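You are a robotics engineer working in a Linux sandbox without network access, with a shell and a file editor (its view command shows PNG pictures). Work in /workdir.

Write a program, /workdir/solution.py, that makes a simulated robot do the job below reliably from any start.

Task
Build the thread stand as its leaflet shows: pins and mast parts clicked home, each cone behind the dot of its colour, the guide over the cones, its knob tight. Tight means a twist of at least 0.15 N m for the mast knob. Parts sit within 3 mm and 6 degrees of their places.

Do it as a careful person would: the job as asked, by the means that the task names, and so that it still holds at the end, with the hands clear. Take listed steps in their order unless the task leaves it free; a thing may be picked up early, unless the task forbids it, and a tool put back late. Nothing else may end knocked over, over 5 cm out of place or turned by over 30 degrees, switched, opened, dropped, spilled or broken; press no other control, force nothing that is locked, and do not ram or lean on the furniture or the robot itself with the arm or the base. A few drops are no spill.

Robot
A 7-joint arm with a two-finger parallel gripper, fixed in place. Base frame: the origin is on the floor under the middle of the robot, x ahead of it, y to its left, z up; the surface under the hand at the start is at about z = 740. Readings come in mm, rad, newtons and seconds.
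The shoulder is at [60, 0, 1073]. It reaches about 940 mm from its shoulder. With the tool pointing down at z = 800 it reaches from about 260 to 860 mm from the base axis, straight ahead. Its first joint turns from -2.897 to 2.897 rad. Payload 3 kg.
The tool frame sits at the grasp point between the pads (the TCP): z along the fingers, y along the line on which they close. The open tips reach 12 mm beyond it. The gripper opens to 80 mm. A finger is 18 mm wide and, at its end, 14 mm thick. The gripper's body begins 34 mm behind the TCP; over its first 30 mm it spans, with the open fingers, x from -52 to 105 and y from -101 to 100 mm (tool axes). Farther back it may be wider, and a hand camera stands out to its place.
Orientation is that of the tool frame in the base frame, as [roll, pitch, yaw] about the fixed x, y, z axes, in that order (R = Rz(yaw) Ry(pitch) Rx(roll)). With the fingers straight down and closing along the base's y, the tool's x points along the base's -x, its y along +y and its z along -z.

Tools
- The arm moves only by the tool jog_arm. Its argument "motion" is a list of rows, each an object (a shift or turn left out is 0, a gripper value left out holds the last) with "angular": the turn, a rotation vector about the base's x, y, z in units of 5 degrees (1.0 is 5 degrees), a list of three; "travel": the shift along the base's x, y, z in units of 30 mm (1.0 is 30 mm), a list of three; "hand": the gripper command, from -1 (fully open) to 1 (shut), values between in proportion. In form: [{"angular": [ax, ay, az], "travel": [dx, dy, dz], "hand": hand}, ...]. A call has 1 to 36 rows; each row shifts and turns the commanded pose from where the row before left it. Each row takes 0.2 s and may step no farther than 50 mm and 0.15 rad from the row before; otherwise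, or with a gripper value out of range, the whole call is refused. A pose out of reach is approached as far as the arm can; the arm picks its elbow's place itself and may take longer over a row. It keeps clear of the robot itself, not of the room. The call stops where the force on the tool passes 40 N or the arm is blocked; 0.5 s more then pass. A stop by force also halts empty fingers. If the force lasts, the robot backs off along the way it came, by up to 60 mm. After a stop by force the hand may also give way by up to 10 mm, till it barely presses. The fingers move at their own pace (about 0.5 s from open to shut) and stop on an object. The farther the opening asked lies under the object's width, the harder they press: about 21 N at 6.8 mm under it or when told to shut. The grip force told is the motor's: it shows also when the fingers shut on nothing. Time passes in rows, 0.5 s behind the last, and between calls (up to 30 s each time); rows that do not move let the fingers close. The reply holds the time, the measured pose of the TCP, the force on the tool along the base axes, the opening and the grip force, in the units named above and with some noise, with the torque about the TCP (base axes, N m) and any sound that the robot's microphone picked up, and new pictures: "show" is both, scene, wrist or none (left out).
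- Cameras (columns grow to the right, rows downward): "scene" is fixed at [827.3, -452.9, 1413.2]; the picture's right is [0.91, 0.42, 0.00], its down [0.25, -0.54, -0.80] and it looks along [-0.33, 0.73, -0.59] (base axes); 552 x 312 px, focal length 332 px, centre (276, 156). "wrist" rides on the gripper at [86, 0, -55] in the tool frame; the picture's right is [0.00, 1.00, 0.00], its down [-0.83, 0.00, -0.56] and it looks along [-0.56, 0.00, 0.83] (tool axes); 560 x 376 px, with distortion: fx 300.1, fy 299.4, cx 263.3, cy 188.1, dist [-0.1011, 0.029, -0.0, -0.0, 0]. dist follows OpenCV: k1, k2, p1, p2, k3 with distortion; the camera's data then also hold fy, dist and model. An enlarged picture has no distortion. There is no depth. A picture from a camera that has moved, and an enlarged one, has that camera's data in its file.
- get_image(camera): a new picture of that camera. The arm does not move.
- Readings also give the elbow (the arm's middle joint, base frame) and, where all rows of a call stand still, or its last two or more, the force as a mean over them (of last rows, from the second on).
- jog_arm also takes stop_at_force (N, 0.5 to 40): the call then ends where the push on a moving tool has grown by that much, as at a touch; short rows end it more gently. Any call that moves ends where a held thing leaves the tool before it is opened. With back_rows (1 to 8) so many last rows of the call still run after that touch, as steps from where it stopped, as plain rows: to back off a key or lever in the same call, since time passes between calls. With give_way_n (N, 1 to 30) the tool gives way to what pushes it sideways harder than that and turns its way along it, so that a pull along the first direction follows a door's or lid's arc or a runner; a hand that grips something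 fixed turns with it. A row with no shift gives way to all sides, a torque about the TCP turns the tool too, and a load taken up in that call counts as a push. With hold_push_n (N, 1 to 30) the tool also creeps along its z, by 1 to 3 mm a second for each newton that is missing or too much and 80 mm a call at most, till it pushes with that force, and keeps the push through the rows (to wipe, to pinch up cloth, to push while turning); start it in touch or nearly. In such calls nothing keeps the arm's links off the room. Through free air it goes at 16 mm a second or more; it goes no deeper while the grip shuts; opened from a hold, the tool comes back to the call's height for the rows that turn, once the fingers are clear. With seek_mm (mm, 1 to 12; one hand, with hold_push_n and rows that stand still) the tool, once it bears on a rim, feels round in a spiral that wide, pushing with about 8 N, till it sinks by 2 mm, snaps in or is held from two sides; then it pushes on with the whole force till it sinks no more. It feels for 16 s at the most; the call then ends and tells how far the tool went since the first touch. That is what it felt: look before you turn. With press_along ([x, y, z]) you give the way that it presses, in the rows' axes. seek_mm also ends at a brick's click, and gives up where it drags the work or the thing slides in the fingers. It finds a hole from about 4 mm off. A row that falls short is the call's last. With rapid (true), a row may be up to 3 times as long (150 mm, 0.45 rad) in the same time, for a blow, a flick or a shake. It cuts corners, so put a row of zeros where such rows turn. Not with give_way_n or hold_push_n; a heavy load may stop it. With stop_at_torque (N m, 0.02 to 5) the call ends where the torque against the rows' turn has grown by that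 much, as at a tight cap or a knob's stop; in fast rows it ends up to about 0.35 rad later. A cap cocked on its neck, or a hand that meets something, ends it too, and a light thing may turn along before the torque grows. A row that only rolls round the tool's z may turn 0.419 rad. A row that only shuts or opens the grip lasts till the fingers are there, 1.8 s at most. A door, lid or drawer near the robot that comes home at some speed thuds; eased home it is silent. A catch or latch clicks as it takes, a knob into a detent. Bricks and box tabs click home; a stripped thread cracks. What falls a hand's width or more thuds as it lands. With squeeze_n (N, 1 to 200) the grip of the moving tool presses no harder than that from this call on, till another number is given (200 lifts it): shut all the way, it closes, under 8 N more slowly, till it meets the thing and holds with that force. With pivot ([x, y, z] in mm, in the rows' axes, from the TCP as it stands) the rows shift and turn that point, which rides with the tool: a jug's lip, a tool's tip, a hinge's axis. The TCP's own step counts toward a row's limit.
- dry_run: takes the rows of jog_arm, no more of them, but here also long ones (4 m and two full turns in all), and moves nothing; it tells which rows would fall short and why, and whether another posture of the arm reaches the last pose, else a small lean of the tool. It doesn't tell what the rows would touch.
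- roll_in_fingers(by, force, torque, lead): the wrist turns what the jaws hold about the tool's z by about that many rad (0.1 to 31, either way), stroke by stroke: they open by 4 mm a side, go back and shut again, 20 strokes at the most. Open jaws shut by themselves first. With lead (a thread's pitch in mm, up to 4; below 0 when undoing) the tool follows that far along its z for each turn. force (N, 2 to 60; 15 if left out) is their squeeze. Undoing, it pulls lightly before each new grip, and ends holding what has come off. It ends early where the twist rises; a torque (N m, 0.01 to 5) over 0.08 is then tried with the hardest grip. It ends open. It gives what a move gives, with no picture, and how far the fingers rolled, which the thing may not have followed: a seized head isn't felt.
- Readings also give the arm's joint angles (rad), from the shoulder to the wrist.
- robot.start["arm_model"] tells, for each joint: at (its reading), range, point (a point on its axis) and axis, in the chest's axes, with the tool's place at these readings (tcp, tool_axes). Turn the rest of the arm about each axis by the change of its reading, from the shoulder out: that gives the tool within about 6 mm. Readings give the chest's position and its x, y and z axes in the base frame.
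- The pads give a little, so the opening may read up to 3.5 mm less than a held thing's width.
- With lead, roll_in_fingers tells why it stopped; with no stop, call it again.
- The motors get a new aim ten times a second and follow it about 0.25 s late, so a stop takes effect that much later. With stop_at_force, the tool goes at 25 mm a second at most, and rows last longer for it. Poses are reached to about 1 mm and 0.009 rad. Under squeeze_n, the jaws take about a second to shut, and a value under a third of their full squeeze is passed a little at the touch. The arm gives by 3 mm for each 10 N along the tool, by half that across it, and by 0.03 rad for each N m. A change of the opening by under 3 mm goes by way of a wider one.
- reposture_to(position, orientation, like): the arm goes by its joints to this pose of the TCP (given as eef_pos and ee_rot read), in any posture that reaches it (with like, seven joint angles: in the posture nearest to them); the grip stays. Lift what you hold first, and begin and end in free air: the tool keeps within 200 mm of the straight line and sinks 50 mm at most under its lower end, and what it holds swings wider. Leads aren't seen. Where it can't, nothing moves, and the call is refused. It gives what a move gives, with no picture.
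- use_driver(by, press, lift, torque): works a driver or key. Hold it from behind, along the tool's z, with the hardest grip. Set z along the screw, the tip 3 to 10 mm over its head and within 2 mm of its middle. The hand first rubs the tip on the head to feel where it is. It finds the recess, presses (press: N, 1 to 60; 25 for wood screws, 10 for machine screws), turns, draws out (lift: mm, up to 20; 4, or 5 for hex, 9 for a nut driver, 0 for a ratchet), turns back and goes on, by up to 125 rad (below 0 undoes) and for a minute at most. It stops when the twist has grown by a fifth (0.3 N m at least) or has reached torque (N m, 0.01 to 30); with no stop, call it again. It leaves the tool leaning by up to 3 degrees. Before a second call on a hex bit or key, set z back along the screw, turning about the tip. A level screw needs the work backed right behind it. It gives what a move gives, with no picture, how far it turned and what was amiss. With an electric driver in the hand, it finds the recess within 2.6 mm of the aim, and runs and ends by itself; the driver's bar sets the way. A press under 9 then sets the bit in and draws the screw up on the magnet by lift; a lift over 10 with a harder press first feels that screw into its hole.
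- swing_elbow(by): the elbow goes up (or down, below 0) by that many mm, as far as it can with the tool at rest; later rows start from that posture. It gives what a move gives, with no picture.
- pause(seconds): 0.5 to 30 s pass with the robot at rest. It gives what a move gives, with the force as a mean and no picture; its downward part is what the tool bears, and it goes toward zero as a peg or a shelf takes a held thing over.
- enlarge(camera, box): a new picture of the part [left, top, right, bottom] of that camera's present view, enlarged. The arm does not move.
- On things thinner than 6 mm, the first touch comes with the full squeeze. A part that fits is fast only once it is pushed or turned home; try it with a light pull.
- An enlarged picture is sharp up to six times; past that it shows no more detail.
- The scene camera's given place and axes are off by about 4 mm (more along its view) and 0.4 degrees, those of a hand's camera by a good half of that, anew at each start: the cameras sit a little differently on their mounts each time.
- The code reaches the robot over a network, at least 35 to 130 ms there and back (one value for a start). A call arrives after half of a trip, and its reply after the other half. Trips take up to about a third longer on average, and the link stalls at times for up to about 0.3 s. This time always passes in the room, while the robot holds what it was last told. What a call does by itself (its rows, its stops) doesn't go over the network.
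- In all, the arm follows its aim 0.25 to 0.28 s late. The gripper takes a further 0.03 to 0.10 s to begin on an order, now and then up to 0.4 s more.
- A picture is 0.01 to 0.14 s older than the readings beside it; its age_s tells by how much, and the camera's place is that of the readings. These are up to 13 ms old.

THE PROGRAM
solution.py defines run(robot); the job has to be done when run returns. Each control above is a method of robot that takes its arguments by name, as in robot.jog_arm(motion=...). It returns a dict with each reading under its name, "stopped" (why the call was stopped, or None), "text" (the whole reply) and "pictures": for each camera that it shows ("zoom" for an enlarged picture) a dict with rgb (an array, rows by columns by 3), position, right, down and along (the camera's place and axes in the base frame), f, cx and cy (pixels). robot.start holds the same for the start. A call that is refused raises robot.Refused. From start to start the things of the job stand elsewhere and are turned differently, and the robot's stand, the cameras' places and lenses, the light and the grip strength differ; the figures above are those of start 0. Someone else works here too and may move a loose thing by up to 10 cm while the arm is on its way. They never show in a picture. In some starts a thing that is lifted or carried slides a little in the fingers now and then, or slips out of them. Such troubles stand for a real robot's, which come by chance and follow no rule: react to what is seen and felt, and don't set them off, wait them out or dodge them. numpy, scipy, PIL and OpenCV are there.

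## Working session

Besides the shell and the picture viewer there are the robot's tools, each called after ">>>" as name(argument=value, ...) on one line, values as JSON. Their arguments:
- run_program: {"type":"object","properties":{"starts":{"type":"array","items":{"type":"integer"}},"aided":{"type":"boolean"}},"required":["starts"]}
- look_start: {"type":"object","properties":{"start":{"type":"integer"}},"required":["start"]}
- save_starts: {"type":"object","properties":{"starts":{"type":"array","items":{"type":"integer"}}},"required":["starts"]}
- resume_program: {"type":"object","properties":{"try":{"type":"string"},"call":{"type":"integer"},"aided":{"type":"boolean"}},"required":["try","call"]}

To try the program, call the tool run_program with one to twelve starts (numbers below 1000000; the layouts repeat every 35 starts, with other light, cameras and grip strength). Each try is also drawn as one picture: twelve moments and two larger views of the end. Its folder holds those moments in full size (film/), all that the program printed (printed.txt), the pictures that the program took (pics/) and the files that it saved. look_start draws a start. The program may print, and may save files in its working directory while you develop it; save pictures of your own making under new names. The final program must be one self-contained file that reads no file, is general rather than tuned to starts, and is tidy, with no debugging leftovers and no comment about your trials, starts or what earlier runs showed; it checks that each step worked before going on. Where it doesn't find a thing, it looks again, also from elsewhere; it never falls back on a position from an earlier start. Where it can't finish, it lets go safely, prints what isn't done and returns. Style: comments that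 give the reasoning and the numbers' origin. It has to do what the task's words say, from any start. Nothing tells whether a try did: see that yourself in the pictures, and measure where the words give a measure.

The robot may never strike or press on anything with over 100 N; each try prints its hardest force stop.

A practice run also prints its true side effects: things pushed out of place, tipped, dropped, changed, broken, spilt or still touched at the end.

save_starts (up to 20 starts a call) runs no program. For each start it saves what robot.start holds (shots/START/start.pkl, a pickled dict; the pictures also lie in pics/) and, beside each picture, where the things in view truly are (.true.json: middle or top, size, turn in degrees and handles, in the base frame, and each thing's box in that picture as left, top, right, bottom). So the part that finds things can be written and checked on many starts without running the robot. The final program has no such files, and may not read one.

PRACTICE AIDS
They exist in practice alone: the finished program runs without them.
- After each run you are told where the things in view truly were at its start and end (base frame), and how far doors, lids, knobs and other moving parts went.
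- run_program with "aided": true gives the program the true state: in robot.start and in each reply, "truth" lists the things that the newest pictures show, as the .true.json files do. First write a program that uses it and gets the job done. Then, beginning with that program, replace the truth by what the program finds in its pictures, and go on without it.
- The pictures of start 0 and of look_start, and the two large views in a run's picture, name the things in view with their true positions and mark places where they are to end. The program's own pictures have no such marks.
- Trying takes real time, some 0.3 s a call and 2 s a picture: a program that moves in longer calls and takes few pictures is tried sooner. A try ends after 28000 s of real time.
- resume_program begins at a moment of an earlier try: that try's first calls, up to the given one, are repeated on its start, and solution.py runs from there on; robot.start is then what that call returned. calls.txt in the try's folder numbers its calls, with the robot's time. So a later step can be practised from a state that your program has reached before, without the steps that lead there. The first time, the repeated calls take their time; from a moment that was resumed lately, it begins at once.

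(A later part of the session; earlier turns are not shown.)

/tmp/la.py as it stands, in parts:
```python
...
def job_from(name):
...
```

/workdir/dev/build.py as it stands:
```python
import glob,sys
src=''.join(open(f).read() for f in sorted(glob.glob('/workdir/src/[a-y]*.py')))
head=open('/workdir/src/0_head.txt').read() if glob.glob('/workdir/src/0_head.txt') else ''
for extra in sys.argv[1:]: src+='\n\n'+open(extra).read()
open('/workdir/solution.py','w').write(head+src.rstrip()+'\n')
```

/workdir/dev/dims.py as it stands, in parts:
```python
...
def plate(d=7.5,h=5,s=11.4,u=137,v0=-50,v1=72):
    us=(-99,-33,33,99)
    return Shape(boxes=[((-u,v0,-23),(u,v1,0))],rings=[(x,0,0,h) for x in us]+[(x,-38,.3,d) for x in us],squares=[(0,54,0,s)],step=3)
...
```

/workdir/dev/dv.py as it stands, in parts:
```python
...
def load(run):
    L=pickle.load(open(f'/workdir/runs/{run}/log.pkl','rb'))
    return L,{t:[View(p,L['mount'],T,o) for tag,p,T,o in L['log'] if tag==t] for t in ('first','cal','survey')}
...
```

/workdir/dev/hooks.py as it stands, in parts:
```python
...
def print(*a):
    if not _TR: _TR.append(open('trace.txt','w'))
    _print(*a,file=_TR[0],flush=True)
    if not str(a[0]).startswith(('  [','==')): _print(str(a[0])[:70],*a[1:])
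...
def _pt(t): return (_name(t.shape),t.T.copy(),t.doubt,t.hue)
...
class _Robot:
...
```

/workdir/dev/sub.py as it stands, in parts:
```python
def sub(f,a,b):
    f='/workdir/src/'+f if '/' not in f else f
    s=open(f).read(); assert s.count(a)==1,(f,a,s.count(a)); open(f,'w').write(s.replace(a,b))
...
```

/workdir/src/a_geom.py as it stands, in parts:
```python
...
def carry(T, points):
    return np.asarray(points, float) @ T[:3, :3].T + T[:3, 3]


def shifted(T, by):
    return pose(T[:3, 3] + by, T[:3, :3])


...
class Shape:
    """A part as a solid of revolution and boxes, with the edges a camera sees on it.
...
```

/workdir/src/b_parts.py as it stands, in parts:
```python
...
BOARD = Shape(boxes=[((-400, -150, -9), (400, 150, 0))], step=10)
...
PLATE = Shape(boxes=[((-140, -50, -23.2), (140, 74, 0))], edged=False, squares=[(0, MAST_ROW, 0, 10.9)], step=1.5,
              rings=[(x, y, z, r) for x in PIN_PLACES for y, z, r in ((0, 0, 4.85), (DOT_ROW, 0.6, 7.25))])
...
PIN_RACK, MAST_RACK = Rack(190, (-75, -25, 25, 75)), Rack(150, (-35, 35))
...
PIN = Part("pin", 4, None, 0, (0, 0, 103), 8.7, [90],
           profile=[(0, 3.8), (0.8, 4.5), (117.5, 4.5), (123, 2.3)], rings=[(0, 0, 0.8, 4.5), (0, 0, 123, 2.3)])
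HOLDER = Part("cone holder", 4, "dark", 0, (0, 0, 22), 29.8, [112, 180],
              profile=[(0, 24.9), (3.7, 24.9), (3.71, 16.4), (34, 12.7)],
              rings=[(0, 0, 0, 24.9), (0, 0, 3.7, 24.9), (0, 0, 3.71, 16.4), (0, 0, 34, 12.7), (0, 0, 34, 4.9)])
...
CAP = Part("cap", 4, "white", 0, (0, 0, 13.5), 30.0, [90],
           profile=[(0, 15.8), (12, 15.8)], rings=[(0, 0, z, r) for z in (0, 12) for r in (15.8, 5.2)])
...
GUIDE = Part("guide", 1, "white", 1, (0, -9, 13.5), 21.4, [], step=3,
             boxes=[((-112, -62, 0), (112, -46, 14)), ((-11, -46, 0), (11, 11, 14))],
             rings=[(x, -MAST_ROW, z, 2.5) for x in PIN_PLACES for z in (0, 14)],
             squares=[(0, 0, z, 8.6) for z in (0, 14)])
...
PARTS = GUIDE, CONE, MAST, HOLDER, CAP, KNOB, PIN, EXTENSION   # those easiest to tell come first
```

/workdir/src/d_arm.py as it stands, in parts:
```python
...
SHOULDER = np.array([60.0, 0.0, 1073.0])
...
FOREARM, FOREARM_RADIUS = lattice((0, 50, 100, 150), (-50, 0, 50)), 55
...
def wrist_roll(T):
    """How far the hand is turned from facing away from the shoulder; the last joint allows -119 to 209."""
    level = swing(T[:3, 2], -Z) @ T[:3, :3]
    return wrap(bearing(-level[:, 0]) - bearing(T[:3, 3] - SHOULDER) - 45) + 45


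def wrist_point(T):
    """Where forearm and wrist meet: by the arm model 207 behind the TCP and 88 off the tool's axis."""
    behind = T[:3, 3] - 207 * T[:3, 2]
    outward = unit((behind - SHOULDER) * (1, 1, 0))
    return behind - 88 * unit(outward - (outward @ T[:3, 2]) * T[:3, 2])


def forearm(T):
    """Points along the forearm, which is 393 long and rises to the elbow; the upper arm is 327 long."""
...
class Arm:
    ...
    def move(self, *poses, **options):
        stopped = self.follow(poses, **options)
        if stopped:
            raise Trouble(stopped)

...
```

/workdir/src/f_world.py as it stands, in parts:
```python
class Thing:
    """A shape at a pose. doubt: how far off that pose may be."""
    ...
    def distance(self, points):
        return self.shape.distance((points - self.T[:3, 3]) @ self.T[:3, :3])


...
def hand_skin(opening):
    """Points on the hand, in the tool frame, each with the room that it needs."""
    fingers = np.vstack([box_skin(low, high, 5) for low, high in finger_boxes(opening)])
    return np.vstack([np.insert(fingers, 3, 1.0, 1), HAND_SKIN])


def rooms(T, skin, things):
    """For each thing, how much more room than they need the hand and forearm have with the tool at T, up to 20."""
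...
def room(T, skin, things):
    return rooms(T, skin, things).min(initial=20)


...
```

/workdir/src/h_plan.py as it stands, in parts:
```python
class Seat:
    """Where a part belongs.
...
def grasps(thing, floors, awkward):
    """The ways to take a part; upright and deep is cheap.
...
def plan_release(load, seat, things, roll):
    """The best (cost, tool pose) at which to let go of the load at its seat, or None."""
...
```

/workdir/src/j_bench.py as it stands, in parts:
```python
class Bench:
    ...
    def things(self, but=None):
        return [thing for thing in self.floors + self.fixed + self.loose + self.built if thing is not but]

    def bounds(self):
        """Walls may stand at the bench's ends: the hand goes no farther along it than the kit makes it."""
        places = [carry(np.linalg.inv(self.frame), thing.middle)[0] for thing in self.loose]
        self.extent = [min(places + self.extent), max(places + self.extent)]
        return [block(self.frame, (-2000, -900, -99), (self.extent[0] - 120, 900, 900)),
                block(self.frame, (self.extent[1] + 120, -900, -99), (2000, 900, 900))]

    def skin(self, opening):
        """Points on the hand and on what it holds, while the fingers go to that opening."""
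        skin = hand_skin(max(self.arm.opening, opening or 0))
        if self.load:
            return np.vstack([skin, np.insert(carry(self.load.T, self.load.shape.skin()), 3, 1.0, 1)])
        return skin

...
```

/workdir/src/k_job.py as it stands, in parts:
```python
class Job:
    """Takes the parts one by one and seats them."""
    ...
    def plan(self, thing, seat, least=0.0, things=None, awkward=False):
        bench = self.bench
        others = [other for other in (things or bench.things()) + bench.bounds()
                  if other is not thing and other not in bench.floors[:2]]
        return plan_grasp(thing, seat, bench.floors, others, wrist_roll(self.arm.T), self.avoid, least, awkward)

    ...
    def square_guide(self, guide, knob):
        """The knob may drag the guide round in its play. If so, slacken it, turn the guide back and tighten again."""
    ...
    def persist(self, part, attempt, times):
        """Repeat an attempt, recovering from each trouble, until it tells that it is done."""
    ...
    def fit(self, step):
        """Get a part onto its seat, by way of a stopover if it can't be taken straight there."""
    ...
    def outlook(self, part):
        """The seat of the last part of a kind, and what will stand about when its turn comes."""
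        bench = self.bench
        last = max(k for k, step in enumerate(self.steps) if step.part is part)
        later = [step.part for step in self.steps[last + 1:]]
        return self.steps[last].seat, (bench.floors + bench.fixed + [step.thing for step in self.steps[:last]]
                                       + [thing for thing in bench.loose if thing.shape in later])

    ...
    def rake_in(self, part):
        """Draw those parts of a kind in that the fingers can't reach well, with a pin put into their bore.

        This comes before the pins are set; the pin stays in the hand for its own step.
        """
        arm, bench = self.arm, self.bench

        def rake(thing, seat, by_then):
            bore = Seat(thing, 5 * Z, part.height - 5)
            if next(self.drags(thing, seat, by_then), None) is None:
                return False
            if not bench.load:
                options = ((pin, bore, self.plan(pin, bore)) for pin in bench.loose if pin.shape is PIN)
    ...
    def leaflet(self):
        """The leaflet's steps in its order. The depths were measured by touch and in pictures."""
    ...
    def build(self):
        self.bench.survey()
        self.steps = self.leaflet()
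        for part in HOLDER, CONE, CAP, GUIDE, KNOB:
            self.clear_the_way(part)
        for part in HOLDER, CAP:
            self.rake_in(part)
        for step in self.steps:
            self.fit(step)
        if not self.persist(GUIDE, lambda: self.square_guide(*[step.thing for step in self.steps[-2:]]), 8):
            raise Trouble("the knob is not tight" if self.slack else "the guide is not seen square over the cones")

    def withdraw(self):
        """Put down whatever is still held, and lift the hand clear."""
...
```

```bash
cd /workdir; export OMP_NUM_THREADS=1; cat > /tmp/ld.py <<'EOF'
exec(open('/tmp/la.py').read().split("if __name__")[0])
for name in sys.argv[1:]:
    j=job_from(name); b=j.bench; t0=time.time(); rel=lambda p:carry(np.linalg.inv(b.frame),p).round()
    L=b.fixed[0]; print(name,'leaflet foot',rel(carry(L.T,[(-212,0,0),(212,0,0)])).tolist(),'shoulder',rel(SHOULDER))
    seat,by=j.outlook(HOLDER)
    t=max([t for t in b.loose if t.shape is HOLDER],key=lambda t:rel(t.middle)[1]); print(rel(t.middle))
    nm=lambda t:getattr(t.shape,'name',None) or ('leaflet' if t is L else 'rack' if isinstance(t.shape,Rack) else 'floor')
    res=[]
    for g in grasps(t,b.floors,False):
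        r=rooms(g.T,hand_skin(38),by[2:]); 
        res.append((r.min(),wrist_roll(g.T),g.way[1],np.linalg.norm(wrist_point(g.T)-SHOULDER),[(nm(by[2+k]),round(r[k])) for k in np.argsort(r)[:3]]))
    for x in sorted(res,key=lambda x:-x[0])[:6]: print('%.1f roll %.0f pitch %d d %.0f'%x[:4],x[4])
    for y in range(250,110,-15):
        row=''
        for x in range(180,440,20):
            T=shifted(t.T,b.frame[:3,:3]@(np.array([x,y,0])-rel(t.middle)*(1,1,0)))
            u=Thing(HOLDER,T)
            if min(o.distance(carry(T,HOLDER.hull)+4*Z).min() for o in by[1:])<1: row+='   #'; continue
            row+='%4.0f'%max([room(g.T,hand_skin(38),by[2:]) for g in grasps(u,b.floors,False) if abs(wrist_roll(g.T))<80 and g.way[1]%10==0],default=-99)
        print(y,row,flush=True)
    print('   ',''.join('%4d'%x for x in range(180,440,20)))
EOF
timeout 550 python3 /tmp/ld.py 015_start0 015_start11 & OMP_NUM_THREADS=1 timeout 550 python3 /tmp/ld.py 015_start8 > /tmp/o2; wait; cat /tmp/o2
```

```text
015_start0 leaflet foot [[-172.0, 137.0, -26.0], [246.0, 204.0, -28.0]] shoulder [ -34. -571.  302.]
[305. 237. -13.]
-40.7 roll 12 pitch 45 d 702 [('black mast', -41), ('mast extension', -31), ('leaflet', -20)]
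-40.7 roll 192 pitch -45 d 702 [('black mast', -41), ('mast extension', -31), ('leaflet', -20)]
-41.6 roll -3 pitch 45 d 701 [('black mast', -42), ('leaflet', -38), ('mast extension', -15)]
-41.6 roll 177 pitch -45 d 701 [('black mast', -42), ('leaflet', -38), ('mast extension', -15)]
-44.2 roll -3 pitch 50 d 701 [('black mast', -44), ('leaflet', -37), ('mast extension', -13)]
-44.2 roll 177 pitch -50 d 701 [('black mast', -44), ('leaflet', -37), ('mast extension', -13)]
250    #   #   #   #   # -49 -99 -99 -99 -99 -99 -99 -99
235    #   #   #   #   # -40 -40 -99 -99 -99 -99 -99 -99
220    #   #   #   #   # -25 -26 -41 -44 -99 -99 -99 -99
205    #   #   #   #   # -10 -32 -20 -23 -37 -43 -99 -99
190    #   #   #   #   # -10 -10 -10 -21 -27 -32 -44 -99
175    #   #  10  11  11  11 -10  -7  -6 -10 -25 -25 -31
160   13  11  11  13  11  11  12  10  -4  -2  -6 -10 -19
145   18  15  11  20  18  16  12  12  12   3  -1  -1  -8
130    #   #   #   #   #   #   #   #   #   #   #   #   5
115    #   #   #   #   #   #   #   #   #   #   #   #   #
     180 200 220 240 260 280 300 320 340 360 380 400 420
015_start11 leaflet foot [[-258.0, 212.0, -33.0], [159.0, 136.0, -31.0]] shoulder [ -79. -606.  298.]
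[269. 148. -18.]
-5.8 roll 184 pitch -15 d 704 [('leaflet', -6), ('black mast', -3), ('rack', 12)]
-7.9 roll 4 pitch 15 d 704 [('black mast', -8), ('leaflet', -6), ('rack', 2)]
-10.1 roll 34 pitch 20 d 701 [('black mast', -10), ('mast extension', -7), ('rack', -3)]
-13.1 roll 19 pitch 20 d 694 [('black mast', -13), ('leaflet', -4), ('rack', -2)]
-13.1 roll 199 pitch -20 d 694 [('black mast', -13), ('leaflet', -4), ('rack', 10)]
-13.9 roll 184 pitch -20 d 691 [('black mast', -14), ('leaflet', -5), ('rack', 8)]
250    #   # -99 -99 -99 -99 -99 -99 -99 -99 -99 -99 -99
235    #   # -99 -99 -99 -99 -99 -99 -99 -99 -99 -99 -99
220    #   # -53 -99 -99 -99 -99 -99 -99 -99 -99 -99 -99
205    # -30 -26 -25 -99 -99 -99 -99 -99 -99 -99 -99 -99
190    # -25 -20 -25 -23 -25 -99 -99 -99 -99 -99 -99 -99
175    # -19 -19 -22 -22 -19 -21 -33 -99 -99 -99 -99 -99
160    # -10 -10 -10 -15 -19 -20 -20 -22 -99 -99 -99 -99
145    #  -7  -3 -11 -10 -11 -15 -20 -20 -24 -99 -99 -99
130    #   0  -3  -1  -5  -5  -5  -9 -17 -14 -19 -32 -99
115    #   #   #   #   #   #   #   #   #   #   #   # -17
     180 200 220 240 260 280 300 320 340 360 380 400 420
015_start8 leaflet foot [[-205.0, 254.0, -30.0], [206.0, 153.0, -32.0]] shoulder [-133. -572.  299.]
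[310. 159. -17.]
-18.9 roll 5 pitch 50 d 682 [('black mast', -19), ('rack', -17), ('mast extension', -16)]
-18.9 roll 185 pitch -50 d 682 [('black mast', -19), ('mast extension', -16), ('rack', -14)]
-20.2 roll 20 pitch 50 d 683 [('mast extension', -20), ('black mast', -19), ('rack', -16)]
-20.6 roll 20 pitch 55 d 683 [('mast extension', -21), ('black mast', -18), ('rack', -16)]
-20.6 roll 5 pitch 55 d 684 [('black mast', -21), ('floor', -18), ('rack', -18)]
-20.6 roll 185 pitch -55 d 684 [('black mast', -21), ('floor', -18), ('rack', -18)]
250    #   #   #   # -99 -99 -99 -99 -99 -99 -99 -99 -99
235    #   #   #   # -99 -99 -99 -99 -99 -99 -99 -99 -99
220    #   #   #   # -99 -99 -99 -99 -99 -99 -99 -99 -99
205    #   #   #   # -24 -99 -99 -99 -99 -99 -99 -99 -99
190    #   #   #   # -24 -25 -30 -99 -99 -99 -99 -99 -99
175    #   #   # -13 -20 -20 -20 -23 -99 -99 -99 -99 -99
160    #   #   #  -8  -9 -13 -21 -18 -21 -99 -99 -99 -99
145    #   #   #  -7 -11 -11 -15 -20 -22 -22 -99 -99 -99
130    #   #   #   #   #   #   #   #   #   #   #   # -99
115    #   #   #   #   #   #   #   #   #   #   #   #   #
     180 200 220 240 260 280 300 320 340 360 380 400 420
```

```bash
cd /workdir; export OMP_NUM_THREADS=1; cat > /tmp/le.py <<'EOF'
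exec(open('/tmp/la.py').read().split("if __name__")[0])
j=job_from('015_start0'); b=j.bench; t0=time.time(); rel=lambda p:carry(np.linalg.inv(b.frame),p).round()
pins=sorted([t for t in b.loose if t.shape is PIN],key=lambda t:np.linalg.norm(t.middle-SHOULDER))
for p,s in zip(pins[:3],j.steps): b.loose.remove(p); b.built.append(s.thing)
pin=pins[3]; L0=b.fixed[0]
nm=lambda t:getattr(t.shape,'name',None) or ('leaflet' if t is L0 else 'rack' if isinstance(t.shape,Rack) else 'floor')
t=max([t for t in b.loose if t.shape is HOLDER],key=lambda t:rel(t.middle)[1])
bore=Seat(t,5*Z,29); g=j.plan(pin,bore); th=b.things(but=pin)
L=Thing(PIN,np.linalg.inv(g.T)@pin.T); T=plan_release(L,bore,th+b.bounds(),0)[1]
th=[x for x in th if x is not t]; skin=hand_skin(9)
for to in (305,237),(301,157),(274,163),(290,175):
    U=shifted(T,b.frame[:3,:3]@(np.r_[to,0]-rel(t.middle)*(1,1,0)))
    r=rooms(U,skin,th); k=r.argmin()
    pts=np.vstack([carry(U,skin[:,:3]),forearm(U)]); needs=np.r_[skin[:,3],np.full(len(FOREARM),FOREARM_RADIUS)]
    d=th[k].distance(pts)-needs; i=d.argmin()
    print(to,nm(th[k]),r[k],rel(pts[i]),needs[i],skin[i] if i<len(skin) else FOREARM[i-len(skin)],'tcp',rel(U[:3,3]),'wp',rel(wrist_point(U)))
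EOF
python3 /tmp/le.py; python3 - <<'EOF'
import pickle
s=pickle.load(open('/workdir/shots/2/start.pkl','rb'))
print(s.keys()); 
import pprint; pprint.pprint(s['arm_model'],width=200,compact=True)
EOF
```

```text
(305, 237) leaflet 11.872668019031124 [207. 265. 123.] 4.0 [-33. 102. -34.   4.] tcp [304. 234.  77.] wp [247.  64. 214.]
(301, 157) black mast -6.750512859082395 [241.  20. 109.] 6.0 [107.  32. -99.   6.] tcp [300. 154.  77.] wp [240. -14. 214.]
(274, 163) black mast -6.948942826654632 [246.  20. 109.] 6.0 [107.   0. -99.   6.] tcp [273. 160.  77.] wp [216. -10. 214.]
(290, 175) black mast 2.2230561936649558 [250.  29. 119.] 6.0 [ 107.     10.67 -110.      6.  ] tcp [289. 172.  77.] wp [231.   3. 214.]
dict_keys(['stopped', 'text', 'time', 'eef_pos', 'ee_rot', 'wrist_force', 'torque', 'grip_width', 'grasp_force', 'joint angles', 'elbow', 'chest position', 'chest axes', 'pictures', 'arm_model'])
{'at': [1.05697, -0.07592, 0.00314, 2.09631, 0.00017, 1.12102, 1.05976],
 'axis': [[0.0, 0.0, 1.0], [-0.8708, 0.4916, 0.0], [-0.0373, -0.066, 0.9971], [-0.8723, 0.4889, -0.0002], [0.4404, 0.7856, -0.4346], [-0.8723, 0.489, -0.0001], [0.0001, 0.0, -1.0]],
 'point': [[60.0, 0.0, 0.0], [60.0, 0.0, 0.0], [48.2, -20.9, 315.1], [88.4, 50.9, 321.3], [275.1, 383.9, 228.7], [275.1, 383.9, 228.7], [318.1, 460.6, 121.8]],
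 'range': [[-2.86234, 2.86234], [-1.72788, 1.72788], [-2.86234, 2.86234], [0.10472, 3.03687], [-2.86234, 2.86234], [-0.57596, 3.12414], [-3.64774, 2.07694]],
 'slides': [False, False, False, False, False, False, False],
 'tcp': [318.1, 460.6, 21.8],
 'tool_axes': [[-1.0, -0.0002, -0.0001], [-0.0002, 1.0, 0.0], [0.0001, 0.0, -1.0]]}
```

```bash
cd /workdir; export OMP_NUM_THREADS=1; cat > /tmp/e.py <<'EOF'
exec(open('/workdir/dev/sub.py').read())
sub('src/k_job.py','''        for part in HOLDER, CAP:
            self.rake_in(part)
        for step in self.steps:
            self.fit(step)
''','''        for step in self.steps[:3]:
            self.fit(step)
        for part in HOLDER, CAP:
            self.rake_in(part)
        for step in self.steps[3:]:
            self.fit(step)
''')
sub('src/k_job.py','''        This comes before the pins are set; the pin stays in the hand for its own step.
''','''        The last pin serves for this, its rack being out of the hand's way then; it stays in the hand for its own step.
''')
EOF
cat dev/sub.py; python3 /tmp/e.py; python3 dev/build.py dev/hooks.py; python3 -c "import solution"; grep -rn "fingers rolled" runs/015_start2/*.txt | head -3; grep -n "roll_in" runs/015_start2/trace.txt | head -4; grep -rn "rolled" dev/explib.py /tmp/*.py | head
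```

```text
def sub(f,a,b):
    f='/workdir/src/'+f if '/' not in f else f
    s=open(f).read(); assert s.count(a)==1,(f,a,s.count(a)); open(f,'w').write(s.replace(a,b))
def cut(f,a,b,new):
    f='/workdir/src/'+f if '/' not in f else f
    s=open(f).read(); i=s.index(a); j=s.index(b,i+1) if b else len(s); open(f,'w').write(s[:i]+new+s[j:])
298:  [896 1318s] ! roll_in_fingers None  at [526.9 489.5 992.3] F [-0.5  0.1  0.3] w 37.0
299:  [897 1388s] ! roll_in_fingers the twist at the wrist rose to the torque asked for  at [527.4 490.1 990.8] F [-0.4  0.6 -0.6] w 36.4
/tmp/e3.py:280:        rolled = 0.0
/tmp/e3.py:282:            rolled += abs(self.roll(31, torque=0.25)["fingers rolled"])
/tmp/e3.py:284:                return max(rolled, 0.01) * ("torque asked for" in self.reply["stopped"])
/tmp/e3.py:522:sub(H,''''w',r.get('grip_width'))''',''''w',r.get('grip_width'),r.get('fingers rolled',''))''')
```

```bash
cd /workdir; cat src/g_find.py src/c_view.py
```

```text
CONVINCING = 0.42   # real parts show over half of their edges, chance likenesses under a third


def ground(points, floors):
    """The height of what lies under the points: bench, board, plate or rack."""
    height = np.full(points.shape[:-1], BENCH)
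    for floor in floors:
        local = carry(np.linalg.inv(floor.T), points)[..., :2]
        height[box_distance(local, floor.shape.low[:2], floor.shape.high[:2]) < 0] = floor.T[2, 3] + floor.shape.height
    return height


def leanings(part, T, floors):
    """A small part may lie half on an edge of the board, which is 9 thick: the tilts that this allows at T."""
    if part not in (CAP, HOLDER, KNOB):
        return []
    downhill = lattice((-1, 0, 1), (-1, 0, 1), [0]) @ floors[1].T[:3, :3].T
    heights = ground(T[:3, 3] + downhill * (part.high[0] + 15), floors)
    slope = -(heights - heights.mean()) @ downhill
    if np.ptp(heights) < 1:
        return []
    return [turn(np.cross(Z, way), np.degrees(np.arcsin(9 / (share * part.high[0]))))
            for way in downhill if way.any() and angle(way, slope) < 50 for share in (1.0, 1.35, 2.0)]


def propped(part, T, floors):
    """A toppled part's turn when it lies across a step: the slope that brings its middle lowest."""
    way = unit(T[:3, 2] * (1, 1, 0))
    along = np.linspace(-0.5, 0.5, 21) * part.height
    slopes = np.arange(-30, 31, 2.0)
    heights = ground(carry(T, part.middle) + np.outer(along, way), floors) - np.outer(np.tan(np.radians(slopes)), along)
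    return turn(np.cross(way, Z), slopes[np.argmin(heights.max(1) + 0.01 * np.abs(slopes))]) @ T[:3, :3]


def rests(part, axes, toppled):
    """The ways in which a part may rest on level ground."""
    if toppled:
        # In steps that move its ends by about 4 mm.
        yaws = np.linspace(0, 360, 4 * int(0.2 * part.size), endpoint=False)
        ways = [turn(Z, yaw) @ turn(X, tilt) for tilt in part.lies for yaw in (yaws if tilt < 180 else [0])]
    elif part is GUIDE:
        ways = [turn(Z, yaw) for yaw in range(0, 360, 5)]
    else:
        ways = [turn(Z, yaw) for yaw in range(0, 90, 30 if part.sides else 90)]
    return [axes @ R for R in ways]


def centred(part, middle, ways):
    return [pose(middle - R @ part.middle, R) for R in ways]


def coloured(part, T, views):
    """The share of the part's body that has its colour, over the views that show it."""
    core = carry(T, part.core)
    shares = [[]]
    for view in views:
        pixels = view.project(core)
        pixels = pixels[view.shows(pixels) & ~hidden(core, view.eye, view.screen)]
        shares.append(view.sample(view.paint(part.paint), pixels) if part.paint else np.ones(len(pixels)))
    shares = np.concatenate(shares)
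    return shares.mean() if len(shares) > 8 else 0.0


def discover(part, views, spots, floors, known, count, toppled=False, phantoms=()):
    """Up to count parts of a kind that the views show around the spots (30 mm apart) and that aren't known yet.

    phantoms: places where a close look has found nothing; a likeness there has to be much better to count.
    """
    floors = floors if toppled else floors[:3]    # what stands at a rack stands in it
    ways = rests(part, floors[1].T[:3, :3], toppled)
    cell = lattice(*[np.linspace(-15, 15, 7 if part is GUIDE else 11)] * 2, [0])
    if not part.paint:
        views = [view.unexplained([thing for thing in known if thing is not floors[0]]) for view in views]
    guesses = []
    for spot in spots if ways and count > 0 else ():
        middles = spot + cell
        middles[:, 2] = ground(middles, floors) + (carry(pose(axes=ways[0]), part.middle - part.hull)[:, 2]).max()
        near = [view for view in views if view.shows(view.project(middles)).mean() > 0.5]
        fills = [view.sample(view.paint(part.paint), view.project(middles)) if part.paint else np.ones(1)
                 for view in near]
        # The plate is as white as the guide, and too small to hold it unseen.
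        if not near or np.max(fills) < 0.6 or part is GUIDE and middles[:, 2].max() > PLATE_TOP:
            continue
        free = [k for k, view in enumerate(near) if not hidden(middles[::10], view.eye, known).all()]
        if free and np.mean([fills[k] for k in free], 0).max() > 0.5:
            poses = centred(part, spot, ways)
            if not toppled:
                poses += centred(part, spot, leanings(part, pose(spot), floors))
            elif np.ptp(ground(spot + cell * part.height / 30, floors)) > 1:
                poses += centred(part, spot, [propped(part, T, floors) for T in poses if abs(T[2, 2]) < 0.9])
            guesses += search(part, poses, cell, [near[k] for k in free], keep=1, floors=floors)

    def vacant(T, things):
        # Core points lie 3 mm inside the part, so they can't be right next to another thing.
        return all((thing.distance(carry(T, part.core)) < 2).mean() < 0.25 for thing in things)

    for view in views:
        view.screen = known
    tried, fits = [], []
    for _, T in sorted(guesses, key=lambda guess: -guess[0]):
        guess = Thing(part, T)
        if len(tried) < 2 * count + 5 and vacant(T, known) and all(np.linalg.norm(guess.middle - p) > 7 for p in tried):
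            tried.append(guess.middle)
            near = [view for view in views if view.shows(view.project(carry(T, part.core))).mean() > 0.3]
            fits.append(locate(guess, near, floors, span=4))
    things = []
    for T, quality in sorted(fits, key=lambda fit: -fit[1]):
        doubted = any(np.linalg.norm(carry(T, part.middle) - place) < 12 for place in phantoms)
        if len(things) < count and quality > CONVINCING + 0.15 * doubted and vacant(T, known + things):
            things.append(Thing(part, T, 2.0))
    return things


def locate(thing, views, floors=(), span=6.0):
    """A part's exact pose within span of where it is thought to be, and how well that fits the views.

    A picture says little about range, so a pose that rests level on the floors (or, without any, keeps
    its height) is preferred to a freely fitted one, which has to fit clearly better.
    """
    part, T = thing.shape, thing.T
    tilt = angle(T[:3, 2], Z)
    rest = min([0] + part.lies, key=lambda rest: abs(rest - tilt))
    level = swing(T[:3, 2], turn(Z, bearing(T[:3, 2])) @ turn(Y, rest) @ Z) @ T[:3, :3]
    if rest == 0 and part in (PIN, MAST, EXTENSION):
        floors = ()    # a rack or the stand holds it
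    steps = np.arange(-span, span + 0.1, 1.0)
    shifts = lattice(steps, steps, [0])

    def fits(guesses, slack):
        return [refine(part, guess, views, slack, reach=(2, 1.5, 1, 0.7, 0.5)) for guess in guesses]

    def best_places(ways, **options):
        return [guess for _, guess in search(part, centred(part, thing.middle, ways), shifts, views,
                                             blur=0.8, floors=floors, **options)]

    # Thin steel looks much the same anywhere along the line of sight, so several places are tried.
    guesses = best_places([level], peaks=1 if part.paint else 3) + ([] if floors else centred(part, thing.middle, [level]))
    best = max(fits(guesses, (4, 4, 0.01, 0.01, 0.01, 10)), key=lambda fit: fit[1], default=(T, 0.0))
    if floors:
        guesses = [T, best[0]] + best_places([T[:3, :3]] if rest else leanings(part, T, floors), keep=2)
        aslant = max(fits(guesses, (4, 4, 2, 10, 10, 10)), key=lambda fit: fit[1])
        if aslant[1] > best[1] + 0.07:
            best = aslant
    # Coloured shade can spoil the colour test, so only a very good fit may do without it.
    return best[0], best[1] * min(1.0, 0.65 + 0.7 * coloured(part, best[0], views))


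def telling(part, T, views, way):
    """The evidence for a pose from those edges alone that a slide along the way moves: its ends, not its sides."""
    total = 0.0
    for view in views:
        points, found, normals, strength = view.match(part, T, 0.7)
        pixels = view.project(carry(T, points))
        across = (unit(view.project(carry(T, points) + way) - pixels) * normals).sum(1)
        error = ((found - pixels) * normals).sum(1) / view.scale(carry(T, part.middle))
        total += across ** 2 @ (strength / (1 + (error / 0.6) ** 4) - 0.5)
    return total


def held(load, tool, views):
    """Where a part now sits in the fingers, in the tool frame, or None if it doesn't show there.

    The flat pads centre it and keep its axis in their plane. In that plane it can swing, and slide
    under its weight. A shift along the camera's line of sight wouldn't show, so none is fitted.
    """
    part = load.shape
    axis = unit(load.T[:3, 2] * (1, 0, 1))
    frame = pose(carry(load.T, part.grip) * (1, 0, 1), np.c_[np.cross(Y, axis), Y, axis])
    spin = bearing(frame[:3, :3].T @ load.T[:3, 0])
    R = turn(Z, spin - wrap(spin, 90))
    views = [view.within(tool @ frame) for view in views]

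    def fit(T, slide, swing=0.3):
        return refine(part, T, views, (0.01, 0.3, slide, 0.3, swing, 1), reach=(1.5, 1, 0.7, 0.5), about=part.grip)

    before = fit(pose(-R @ part.grip, R), 0.01)[0]
    down = unit(-(tool @ frame)[2, :3] * (1, 0, 1))
    slid = max(0.0, frame[:3, 3] @ frame[:3, :3] @ down)
    # Most often it hasn't moved since the last look: a slide has to win by two edge points.
    slide = max(np.arange(-slid - 6, 34 - slid, 0.7),
                key=lambda by: telling(part, shifted(before, by * down), views, down) - min(abs(by), 2))
    best = fit(shifted(before, slide * down), 1)
    swings = [nudged(before, np.radians([0, 0, 0, 0, by, 0]), part.grip) for by in range(-48, 49, 2)]
    for _, T in search(part, swings, np.outer(np.arange(-3, 21), down), views, blur=0.8, keep=2, peaks=2):
        swung = fit(T, 2, 3)
        # Faint steel fits a slight swing about as well as none, and a wide one may fit lines in the background.
        if swung[1] > best[1] + (0.08 if part.paint else 0.22) + 0.01 * angle(swung[0][:3, 2], before[:3, 2]):
            best = swung
    return frame @ best[0] if best[1] > 0.3 else None


# Brightness and two hue channels; hue counts double, since shadows leave it alone.
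CONTRAST = np.float32([[1 / 3, 1.4, -0.8], [1 / 3, 0, 1.6], [1 / 3, -1.4, -0.8]])


class Camera:
    """A picture's camera. mount: the correction of its place and its turn, in its own axes."""

    def __init__(self, picture, mount):
        self.picture = picture
        self.size = np.array(picture["rgb"].shape[1::-1])
        # The given centre counts from a pixel's corner, OpenCV from its middle.
        self.centre = np.array([picture["cx"], picture["cy"]]) - 0.5
        self.focal = np.array([picture["f"], picture.get("fy", picture["f"])])
        self.k1, self.k2 = picture.get("dist", (0, 0))[:2]
        u, _, v = np.linalg.svd(np.array([picture["right"], picture["down"], picture["along"]], float).T)
        self.given_axes = u @ v
        self.remount(mount)

    def remount(self, mount):
        self.eye = np.array(self.picture["position"]) + self.given_axes @ mount[:3]
        self.axes = self.given_axes @ Rotation.from_rotvec(mount[3:6]).as_matrix()

    def project(self, points):
        q = (np.asarray(points, float) - self.eye) @ self.axes
        xy = q[..., :2] / np.maximum(q[..., 2:], 1)
        rr = np.minimum(xy[..., :1] ** 2 + xy[..., 1:] ** 2, 2)
        return xy * (1 + self.k1 * rr + self.k2 * rr * rr) * self.focal + self.centre

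    def ray(self, pixels):
        xy = bent = (np.asarray(pixels, float) - self.centre) / self.focal
        for _ in range(8):
            rr = (xy * xy).sum(-1, keepdims=True)
            xy = bent / (1 + self.k1 * rr + self.k2 * rr * rr)
        return np.concatenate([xy, np.ones_like(xy[..., :1])], -1) @ self.axes.T

    def on_level(self, pixels, z):
        way = self.ray(pixels)
        return self.eye + way * (z - self.eye[2]) / np.minimum(way[..., 2:], -1e-3)

    def scale(self, point):
        """Pixels for each mm at this point."""
        return self.focal[0] / max((point - self.eye) @ self.axes[:, 2], 1)


class View(Camera):
    """A picture taken with the tool at a known pose, so that the fingers can be left out of it."""

    def __init__(self, picture, mount, tool=None, opening=80.0):
        super().__init__(picture, mount)
        self.rgb = np.asarray(picture["rgb"])
        # Edges count by their ratio, the same in light and shade; the offset keeps grain down.
        self.lifted = self.rgb + np.float32(4 + 0.2 * self.rgb.mean())
        self.clear = np.ones(self.rgb.shape[:2], np.uint8)
        if tool is not None:
            for low, high in finger_boxes(opening):
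                corners = carry(tool, lattice(*zip(np.subtract(low, 0.8), np.add(high, 0.8))))
                cv2.fillConvexPoly(self.clear, cv2.convexHull(self.project(corners).astype(np.int32)), 0)
        self.white = None    # the plate's colour in this camera
        self.leeway = 0.0    # by how much the colour classes are widened
        self.screen = []     # things that may hide what is looked for
        self._fields = {}

    def within(self, frame):
        """The same picture, with its camera given in another frame and nothing in the way."""
        view = copy.copy(self)
        view.eye, view.axes = (self.eye - frame[:3, 3]) @ frame[:3, :3], frame[:3, :3].T @ self.axes
        view.screen = []
        return view

    def unexplained(self, things):
        """The same picture with the edges of these things blanked out, so that they can't pass for a new one."""
        view = copy.copy(self)
        marks = np.zeros_like(self.clear)
        for thing in things:
            pixels = self.outline(Shape(thing.shape.profile, thing.shape.boxes), thing.T)[1].round().astype(int)
            marks[tuple(pixels[((pixels >= 0) & (pixels < self.size)).all(1)].T[::-1])] = 1
        view.clear, view._fields = self.clear & ~cv2.dilate(marks, np.ones((4, 4), np.uint8)), {}
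        return view

    def plan_view(self, corner, count, pitch):
        """The picture laid onto the level plane through corner: colours and where they are valid."""
        grid = lattice(np.arange(count[0]), np.arange(count[1]), [0]).reshape(*count, 3) * pitch + corner
        pixels = self.project(grid)
        return self.sample(self.rgb, pixels).astype(np.float32), self.shows(pixels)

    @staticmethod
    def sample(image, pixels):
        flat = np.asarray(pixels, np.float32).reshape(-1, 2)
        count = len(flat)
        # remap takes maps of under 32767 a side only.
        grid = np.concatenate([flat, np.zeros((-count % 1024 + 1024 * (count == 0), 2), np.float32)])
        values = cv2.remap(image, grid.reshape(-1, 1024, 2), None, cv2.INTER_LINEAR)
        return values.reshape((-1,) + image.shape[2:])[:count].reshape(np.shape(pixels)[:-1] + image.shape[2:])

    def shows(self, pixels):
        return self.sample(self.clear, pixels) > 0

    def smooth(self, blur):
        if ("smooth", blur) not in self._fields:
            self._fields["smooth", blur] = cv2.GaussianBlur(self.lifted, (0, 0), blur)
        return self._fields["smooth", blur]

    def tone(self, colours):
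        """Against the plate's white, as logarithms: brightness, red over blue, green over both."""
        r, g, b = np.moveaxis(np.log((colours + 3.0) / (self.white + 3.0)), -1, 0)
        return (r + g + b) / 3, r - b, 2 * g - r - b

    def paint(self, name):
        """How well each pixel fits a colour class, 0 to 1.

        The limits lie between the parts and what is around them: wood and board are redder
        than white by 0.17 to 0.45, the mat is greener by 0.5, and thread is off by 0.8 or more.
        """
        if name not in self._fields:
            light, red, green = self.tone(cv2.GaussianBlur(self.rgb.astype(np.float32), (0, 0), 0.8))
            if name == "thread":
                margins = [(np.hypot(red, green) - 0.68) / 2]
            elif name == "brown":
                margins = [0.3 * red - green - 0.055, red - 0.12]
            elif name == "wood":
                margins = [0.055 - 0.3 * red + green, red - 0.12, (light + 0.7) / 2]
            elif name == "white":
                margins = [(light + 0.6) / 2, np.interp(light, (-0.5, -0.1), (0.15, 0.1)) - red, red + 0.3,
                           0.2 - np.abs(green)]
            else:
                margins = [(-0.45 - light) / 2, np.interp(light, (-1.6, -1.1), (0.32, 0.14)) - red, red + 0.45,
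                           0.22 - np.abs(green)]
            fit = 0.5 + (np.min(margins, 0) + self.leeway) / 0.08
            self._fields[name] = (np.clip(fit, 0, 1) * self.clear).astype(np.float32)
        return self._fields[name]

    def edge_field(self, blur):
        """Edge strength (0 to 1) times the edge's doubled direction, smeared by blur pixels."""
        blur = float(np.clip(round(blur * 2) / 2, 0.7, 12))
        if ("edges", blur) not in self._fields:
            fine = max(0.7, blur / 2)
            image = np.log(self.smooth(fine)) @ CONTRAST
            gx, gy = (cv2.Sobel(image, cv2.CV_32F, *way, scale=fine * 2.5 / 8) for way in ((1, 0), (0, 1)))
            field = np.dstack([(gx * gx - gy * gy).sum(2), 2 * (gx * gy).sum(2)])
            field /= np.linalg.norm(field, axis=2, keepdims=True) + 0.1 ** 2
            self._fields["edges", blur] = cv2.GaussianBlur(field * self.clear[..., None], (0, 0), blur * 0.8)
        return self._fields["edges", blur]

    def outline(self, shape, T):
        """The shape's visible edge points, their pixels and the edges' normals in the picture."""
        points, ways = shape.edges(carry(np.linalg.inv(T), self.eye))
        pixels = self.project(carry(T, points))
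        along = self.project(carry(T, points + 0.2 * ways)) - pixels
        keep = np.linalg.norm(along, axis=1) > 0.03 * self.scale(carry(T, shape.middle))
        return points[keep], pixels[keep], unit(along[keep])[:, ::-1] * (1, -1)

    def match(self, shape, T, reach):
        """For each edge point, the nearest strong edge in the picture within reach mm across it."""
        points, pixels, normals = self.outline(shape, T)
        keep = self.shows(pixels) & ~hidden(carry(T, points), self.eye, self.screen)
        points, pixels, normals = points[keep], pixels[keep], normals[keep]
        scale = self.scale(carry(T, shape.middle))
        blur = 0.7 if scale < 4 else 1.2
        span = max(reach * scale, 2.0)
        offsets = np.arange(-np.ceil(span * 2) - 2, np.ceil(span * 2) + 3) / 2
        line = pixels[:, None] + offsets[:, None] * normals[:, None]
        beside = normals[:, None, ::-1] * (1, -1) * max(1.0, 0.4 * scale)
        values = sum(self.sample(self.smooth(blur), line + k * beside) for k in (-1, 0, 1))
        # One divisor for each line: a logarithm would shift a blurred edge to its dark side.
        values = values / (values.mean(1, keepdims=True) + 1) @ CONTRAST
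        rise = np.linalg.norm(values[:, 2:] - values[:, :-2], axis=2) * 2.5 * blur * self.shows(line[:, 1:-1])
        left, mid, right = rise[:, :-2], rise[:, 1:-1], rise[:, 2:]
        worth = np.where((mid >= left) & (mid > right), np.sqrt(mid) * np.exp(-(offsets[2:-2] / span) ** 2), 0)
        at = np.arange(len(points)), worth.argmax(1)
        between = (left - right)[at] / np.minimum(2 * (left - 2 * mid + right)[at], -1e-6)
        found = pixels + (offsets[2:-2][at[1]] + np.clip(between, -0.5, 0.5) / 2)[:, None] * normals
        strength = np.where(worth[at] > 0, mid[at] ** 2 / (mid[at] ** 2 + 0.05 ** 2), 0)
        return points, found, normals, strength


def nudged(T, change, about):
    """The pose shifted by change[:3] and turned by change[3:] about the part's point `about`."""
    R = Rotation.from_rotvec(change[3:]).as_matrix()
    pivot = carry(T, about)
    return pose(pivot + change[:3] + R @ (T[:3, 3] - pivot), R @ T[:3, :3])


def refine(shape, T, views, slack, reach=(3, 2, 1.2, 0.7, 0.5), expected=None, about=None):
    """Fit a pose to the edges in the views; give it and the share of its edges that were found.

    slack: how far the pose may plausibly be from the expected one, in mm along and degrees about
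    the base axes. It decides only what the pictures leave open, such as the range of a thin pin.
    """
    about = shape.middle if about is None else about
    expected = T if expected is None else expected
    slack = np.r_[slack[:3], np.radians(slack[3:])]
    quality = 0.0
    for span in reach:
        matches = [(view, *view.match(shape, T, span)) for view in views]
        matches = [m for m in matches if len(m[1]) > 5]
        if not matches:
            return T, 0.0
        scales = np.concatenate([np.full(len(m[1]), m[0].scale(carry(T, shape.middle))) for m in matches])
        strength = np.concatenate([m[4] for m in matches])

        def misfit(U):
            return np.concatenate([((view.project(carry(U, points)) - found) * normals).sum(1)
                                   for view, points, found, normals, _ in matches]) / scales

        tolerance = np.maximum(0.4 * span, 0.5 / scales)
        for _ in range(3):
            error = misfit(T)
            slope = np.stack([(misfit(nudged(T, 1e-3 * e, about)) - error) / 1e-3 for e in np.eye(6)], 1)
            # All the edges together count as one measurement good to 0.03 mm.
            weight = strength / (1 + (error / tolerance) ** 2) ** 2 / len(error) / 0.03 ** 2
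            off = np.r_[carry(T, about) - carry(expected, about),
                        Rotation.from_matrix(T[:3, :3] @ expected[:3, :3].T).as_rotvec()]
            normal = slope.T @ (weight[:, None] * slope) + np.diag(slack ** -2.0)
            T = nudged(T, -np.linalg.solve(normal, slope.T @ (weight * error) + off / slack ** 2), about)
        # A handful of points fits anything.
        quality = np.sum(strength / (1 + (misfit(T) / np.maximum(0.35, 0.6 / scales)) ** 4)) / (len(strength) + 6)
    return T, quality


def search(shape, poses, shifts, views, blur=1.5, keep=4, floors=(), peaks=1):
    """The best few of all poses times all shifts, as (score, pose): by their edges, and their colour if any.

    With floors, each of these is first set down on what lies under it. peaks: how many places a pose may win.
    """
    ranked = []
    for T in poses:
        if floors:
            hull = carry(T, shape.hull) + shifts[:, None]
            shifts = shifts + Z * (ground(hull, floors) - hull[..., 2]).max(1, keepdims=True)
        fill = 1.0
        if shape.paint:
            cores = [view.project(carry(T, shape.core) + shifts[:, None]) for view in views]
            fill = (sum(view.sample(view.paint(shape.paint), core).mean(1) for view, core in zip(views, cores))
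                    / np.maximum(sum(view.shows(core).mean(1) for view, core in zip(views, cores)), 0.3))
            if fill.max() < 0.4:
                continue
        edges, seen = np.zeros((2, len(shifts)))
        for view in views:
            points, _, normals = view.outline(shape, T)
            if len(points):
                every = len(points) // 70 + 1
                pixels = view.project(carry(T, points[::every]) + shifts[:, None])
                nx, ny = normals[::every].T
                field = view.sample(view.edge_field(blur * view.scale(carry(T, shape.middle))), pixels)
                edges += np.einsum("spk,pk->s", field, np.c_[nx * nx - ny * ny, 2 * nx * ny]) / len(nx)
                seen += view.shows(pixels).mean(1)
        # What two views agree on counts for more than what one shows.
        score = fill * edges / (seen + 0.4)
        for _ in range(peaks):
            best = shifts[score.argmax()]
            ranked.append((score.max(), shifted(T, best)))
            score[np.linalg.norm(shifts - best, axis=1) < 2.5] = -1
    return sorted(ranked, key=lambda item: -item[0])[:keep]
```

```bash
cd /workdir; grep -rl "rolled" runs/*/*.txt | head -3; grep -rh "rolled" runs/*/*.txt | head -3 | cut -c1-700; tail -5 runs/015_start9/calls.txt | cut -c1-200; tail -22 runs/015_start9/trace.txt | cut -c1-220; cat dev/build.py
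```

```text
runs/009_start1/printed.txt
ingers rolled: 17.628
roll [177.48 618.58 994.8 ]  F [1.0, 0.3, -1.3] [-0.03, 0.03, -0.01] w 36.9 0.0 ['mean force: [-0.13, -0.02, -0.45]', 'fingers rolled: 17.628', 'strokes: 7']
ingers rolled: 18.85
787 1200.3 s roll_in_fingers
788 1223.1 s roll_in_fingers
789 1223.9 s jog_arm
790 1225.1 s jog_arm
791 1226.7 s jog_arm
  [734 1011s] held 230 q62/65 foot [-9.6 -0.4 13.2] d [-0.1  0.  -0.1] turn 0.3 w21.7 TRUE [-1.4 -0.3  0.3] 0
  [734 1011s] target 231 EXTENSION [0. 0. 0.] q0.00
  [744 1023s] press 4 {}  foot [ -0.1  52.2 198.3] F [-1.1  0.4 -0.1] 
  [745 1025s] press 6 {}  foot [  0.1  52.7 192.2] F [-0.5 -1.   5.6] 
  [749 1029s] locate 232 GUIDE 1 q0.47 [  0.2  50.5 191.6] d [-1.1 -1.3  0. ] tilt 0.0 TRUE [ 1.6  2.7 -0.4] 4
== 19 knob None cpu 203
  [749 1029s] plan 233 knob 0 EXTENSION roll 6 tilt 0 pitch 0 open 37 0.5s
  [752 1036s] locate 234 KNOB 1 q0.59 [-179.9 -110.7  -22. ] d [-0.1  0.8 -0. ] tilt 0.0
  [752 1036s] plan 235 knob 0.0 EXTENSION roll 97 tilt 0 pitch 0 open 37 0.9s
  [755 1039s] locate 236 KNOB 1 q0.72 [-181.  -110.9  -23.1] d [-0.9  0.7 -1.1] tilt 2.5
  [755 1039s] locate 237 KNOB 2 q0.71 [-180.9 -110.8  -22.8] d [ 0.1 -0.   0.2] tilt 3.1
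  [755 1039s] plan 238 knob 0.0 EXTENSION roll 99 tilt 3 pitch 0 open 37 0.8s
  [767 1052s] held 239 q16/71 foot [-0.5  0.4 13.5] d [-0.1  0.2 -1.5] turn 0.3 w23.3
  [771 1059s] held 240 q27/72 foot [-0.6 -0.3 14.3] d [-0.  -0.7  0.8] turn 0.1 w23.3
  [771 1059s] target 241 EXTENSION [-0.1 -0.4 -0. ] q0.45
  [775 1062s] held 242 q66/69 foot [-0.6 -0.4 14.5] d [-0.  -0.1  0.2] turn 0.1 w23.3
  [775 1062s] target 243 EXTENSION [0. 0. 0.] q0.00
  [785 1073s] press 4 {}  foot [  0.6  52.5 210.6] F [-0.1 -0.5  3.9] 
  [786 1073s] ! roll_in_fingers None  at [492.4 312.8 992.9] F [-0.6  0.  -0.6] w 37.4
  [787 1132s] ! roll_in_fingers None  at [491.9 312.5 989.6] F [-0.7 -0.8  0.5] w 37.4
  [788 1200s] ! roll_in_fingers the twist at the wrist rose to the torque asked for  at [491.4 312.4 989.6] F [-0.7  0.  -0.5] w 36.9
The thread stand is built.
import glob,sys
src=''.join(open(f).read() for f in sorted(glob.glob('/workdir/src/[a-y]*.py')))
head=open('/workdir/src/0_head.txt').read() if glob.glob('/workdir/src/0_head.txt') else ''
for extra in sys.argv[1:]: src+='\n\n'+open(extra).read()
open('/workdir/solution.py','w').write(head+src.rstrip()+'\n')
```

```bash
cd /workdir; cat > dev/resume.py <<'EOF'
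def _restore(robot,name):
    D=pickle.load(open(f'/workdir/runs/{name}/log.pkl','rb'))
    robot.pause(seconds=0.5); robot.start=robot.get_image(camera='wrist')
    j=Job(robot); b=j.bench; j.arm.mount=D['mount']; b.frame=D['frame']
    j.arm.white=[v['white'] for e in D['log'] if 'views' in e for v in e['views']][-1]
    def ut(t):
        n,T,d,h=t; th=Thing(globals()[n] if isinstance(n,str) else Shape(boxes=[n],edged=False),T,d); th.hue=h; return th
    th=[ut(t) for t in D['things']]
    b.floors=[th[0]]+[t for t in th if t.shape in (BOARD,PLATE,PIN_RACK,MAST_RACK)]; b.board,b.plate=b.floors[1:3]
    b.fixed=[t for t in th if t not in b.floors and t.shape not in PARTS]
    j.steps=j.leaflet()
    return j,[t for t in th if t.shape in PARTS]
EOF
cat > /tmp/r1.py <<'EOF'
def run(robot):
    robot=_Robot(robot)
    j,parts=_restore(robot,'015_start9'); b=j.bench
    try:
        b.built=[s.thing for s in j.steps]
        j.arm.move(shifted(j.arm.T,50*Z),step=15)
        print('square',j.persist(GUIDE, lambda: j.square_guide(*[step.thing for step in j.steps[-2:]]), 8))
        j.withdraw()
    except Exception: print('CRASH',traceback.format_exc())
    pickle.dump(dict(truth=_TRUTH,frame=j.bench.frame,log=_LOG,pics={i:(p,c) for i,p,c,_ in _PICS.values()},mount=j.arm.mount,plate=j.bench.plate and j.bench.plate.T,things=[_pt(t) for t in j.bench.things()]),open('log.pkl','wb'))
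EOF
python3 dev/build.py dev/hooks.py dev/resume.py /tmp/r1.py; python3 -c "import solution"
```

```text
(no output)
```

>>> resume_program(try="015_start9", call=788, aided=true)

```text
start 9: the program crashed; ended at 1224 s after 2 calls; force stops 0; side effects: none; picture: runs/016_start9/film.png
truly, at the start (base frame, mm): cone holder middle [444.0, 52.0, 766.0], turned -44.0 degrees; yellow thread cone middle [283.0, 431.0, 786.0], turned -42.0 degrees; spool cap middle [158.0, 251.0, 746.0], turned -175.0 degrees; cone holder middle [727.0, 217.0, 757.0], turned -18.0 degrees; green thread cone middle [278.0, 557.0, 786.0], turned -7.0 degrees; spool cap middle [185.0, 578.0, 753.0], turned -80.0 degrees; cone holder middle [598.0, -27.0, 766.0], turned -104.0 degrees; red thread cone middle [332.0, 484.0, 786.0], turned -45.0 degrees; spool cap middle [243.0, 632.0, 753.0], turned 99.0 degrees; cone holder middle [621.0, -120.0, 766.0], turned 31.0 degrees; blue thread cone middle [216.0, 500.0, 786.0], turned -9.0 degrees; spool cap middle [106.0, 485.0, 755.0], turned -82.0 degrees; thread guide middle [362.0, 182.0, 756.0], turned -45.0 degrees; spool pin middle [648.0, 186.0, 810.0], turned -45.0 degrees; spool pin middle [684.0, 151.0, 810.0], turned -45.0 degrees; spool pin middle [719.0, 115.0, 810.0], turned -45.0 degrees
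truly, at the end (base frame, mm): cone holder middle [384.0, 345.0, 790.0], turned 5.0 degrees; yellow thread cone middle [383.0, 344.0, 814.0], turned -34.0 degrees; spool cap middle [384.0, 345.0, 858.0], turned 129.0 degrees; cone holder middle [525.0, 204.0, 790.0], turned -8.0 degrees; green thread cone middle [430.0, 297.0, 814.0], turned -88.0 degrees; spool cap middle [477.0, 251.0, 858.0], turned -136.0 degrees; cone holder middle [430.0, 298.0, 790.0], turned -50.0 degrees; red thread cone middle [478.0, 250.0, 814.0], turned -74.0 degrees; spool cap middle [525.0, 204.0, 858.0], turned 47.0 degrees; cone holder middle [477.0, 251.0, 790.0], turned 72.0 degrees; blue thread cone middle [524.0, 205.0, 814.0], turned -61.0 degrees; spool cap middle [430.0, 298.0, 858.0], turned -127.0 degrees; thread guide middle [472.0, 297.0, 970.0], turned -52.0 degrees; spool pin middle [384.0, 345.0, 817.0], turned 28.0 degrees; spool pin middle [430.0, 298.0, 817.0], turned -21.0 degrees; spool pin middle [477.0, 251.0, 817.0], turned -28.0 degrees
Traceback (most recent call last):
  File "solution.py", line 2117, in run
    j,parts=_restore(robot,'015_start9'); b=j.bench
            ~~~~~~~~^^^^^^^^^^^^^^^^^^^^
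  File "solution.py", line 2104, in _restore
    j=Job(robot); b=j.bench; j.arm.mount=D['mount']; b.frame=D['frame']
  File "solution.py", line 2059, in _i
    def _i(self,robot): _init(self,robot); _JOB[0]=self
                        ~~~~~^^^^^^^^^^^^
  File "solution.py", line 1444, in __init__
    self.arm = Arm(robot)
               ~~~^^^^^^^
  File "solution.py", line 559, in __init__
    self.note(robot.start)
    ~~~~~~~~~^^^^^^^^^^^^^
  File "solution.py", line 565, in note
    self.T = pose(reply["eef_pos"], Rotation.from_euler("xyz", reply["ee_rot"]).as_matrix())
                  ~~~~~^^^^^^^^^^^
KeyError: 'eef_pos'
```

```bash
cd /workdir; sed -i "s/robot.pause(seconds=0.5); robot.start=robot.get_image(camera='wrist')/robot.start=dict(robot.pause(seconds=0.5)); robot.start['pictures']=robot.get_image(camera='wrist')['pictures']/" dev/resume.py; python3 dev/build.py dev/hooks.py dev/resume.py /tmp/r1.py; python3 -c "import solution"
```

```text
(no output)
```

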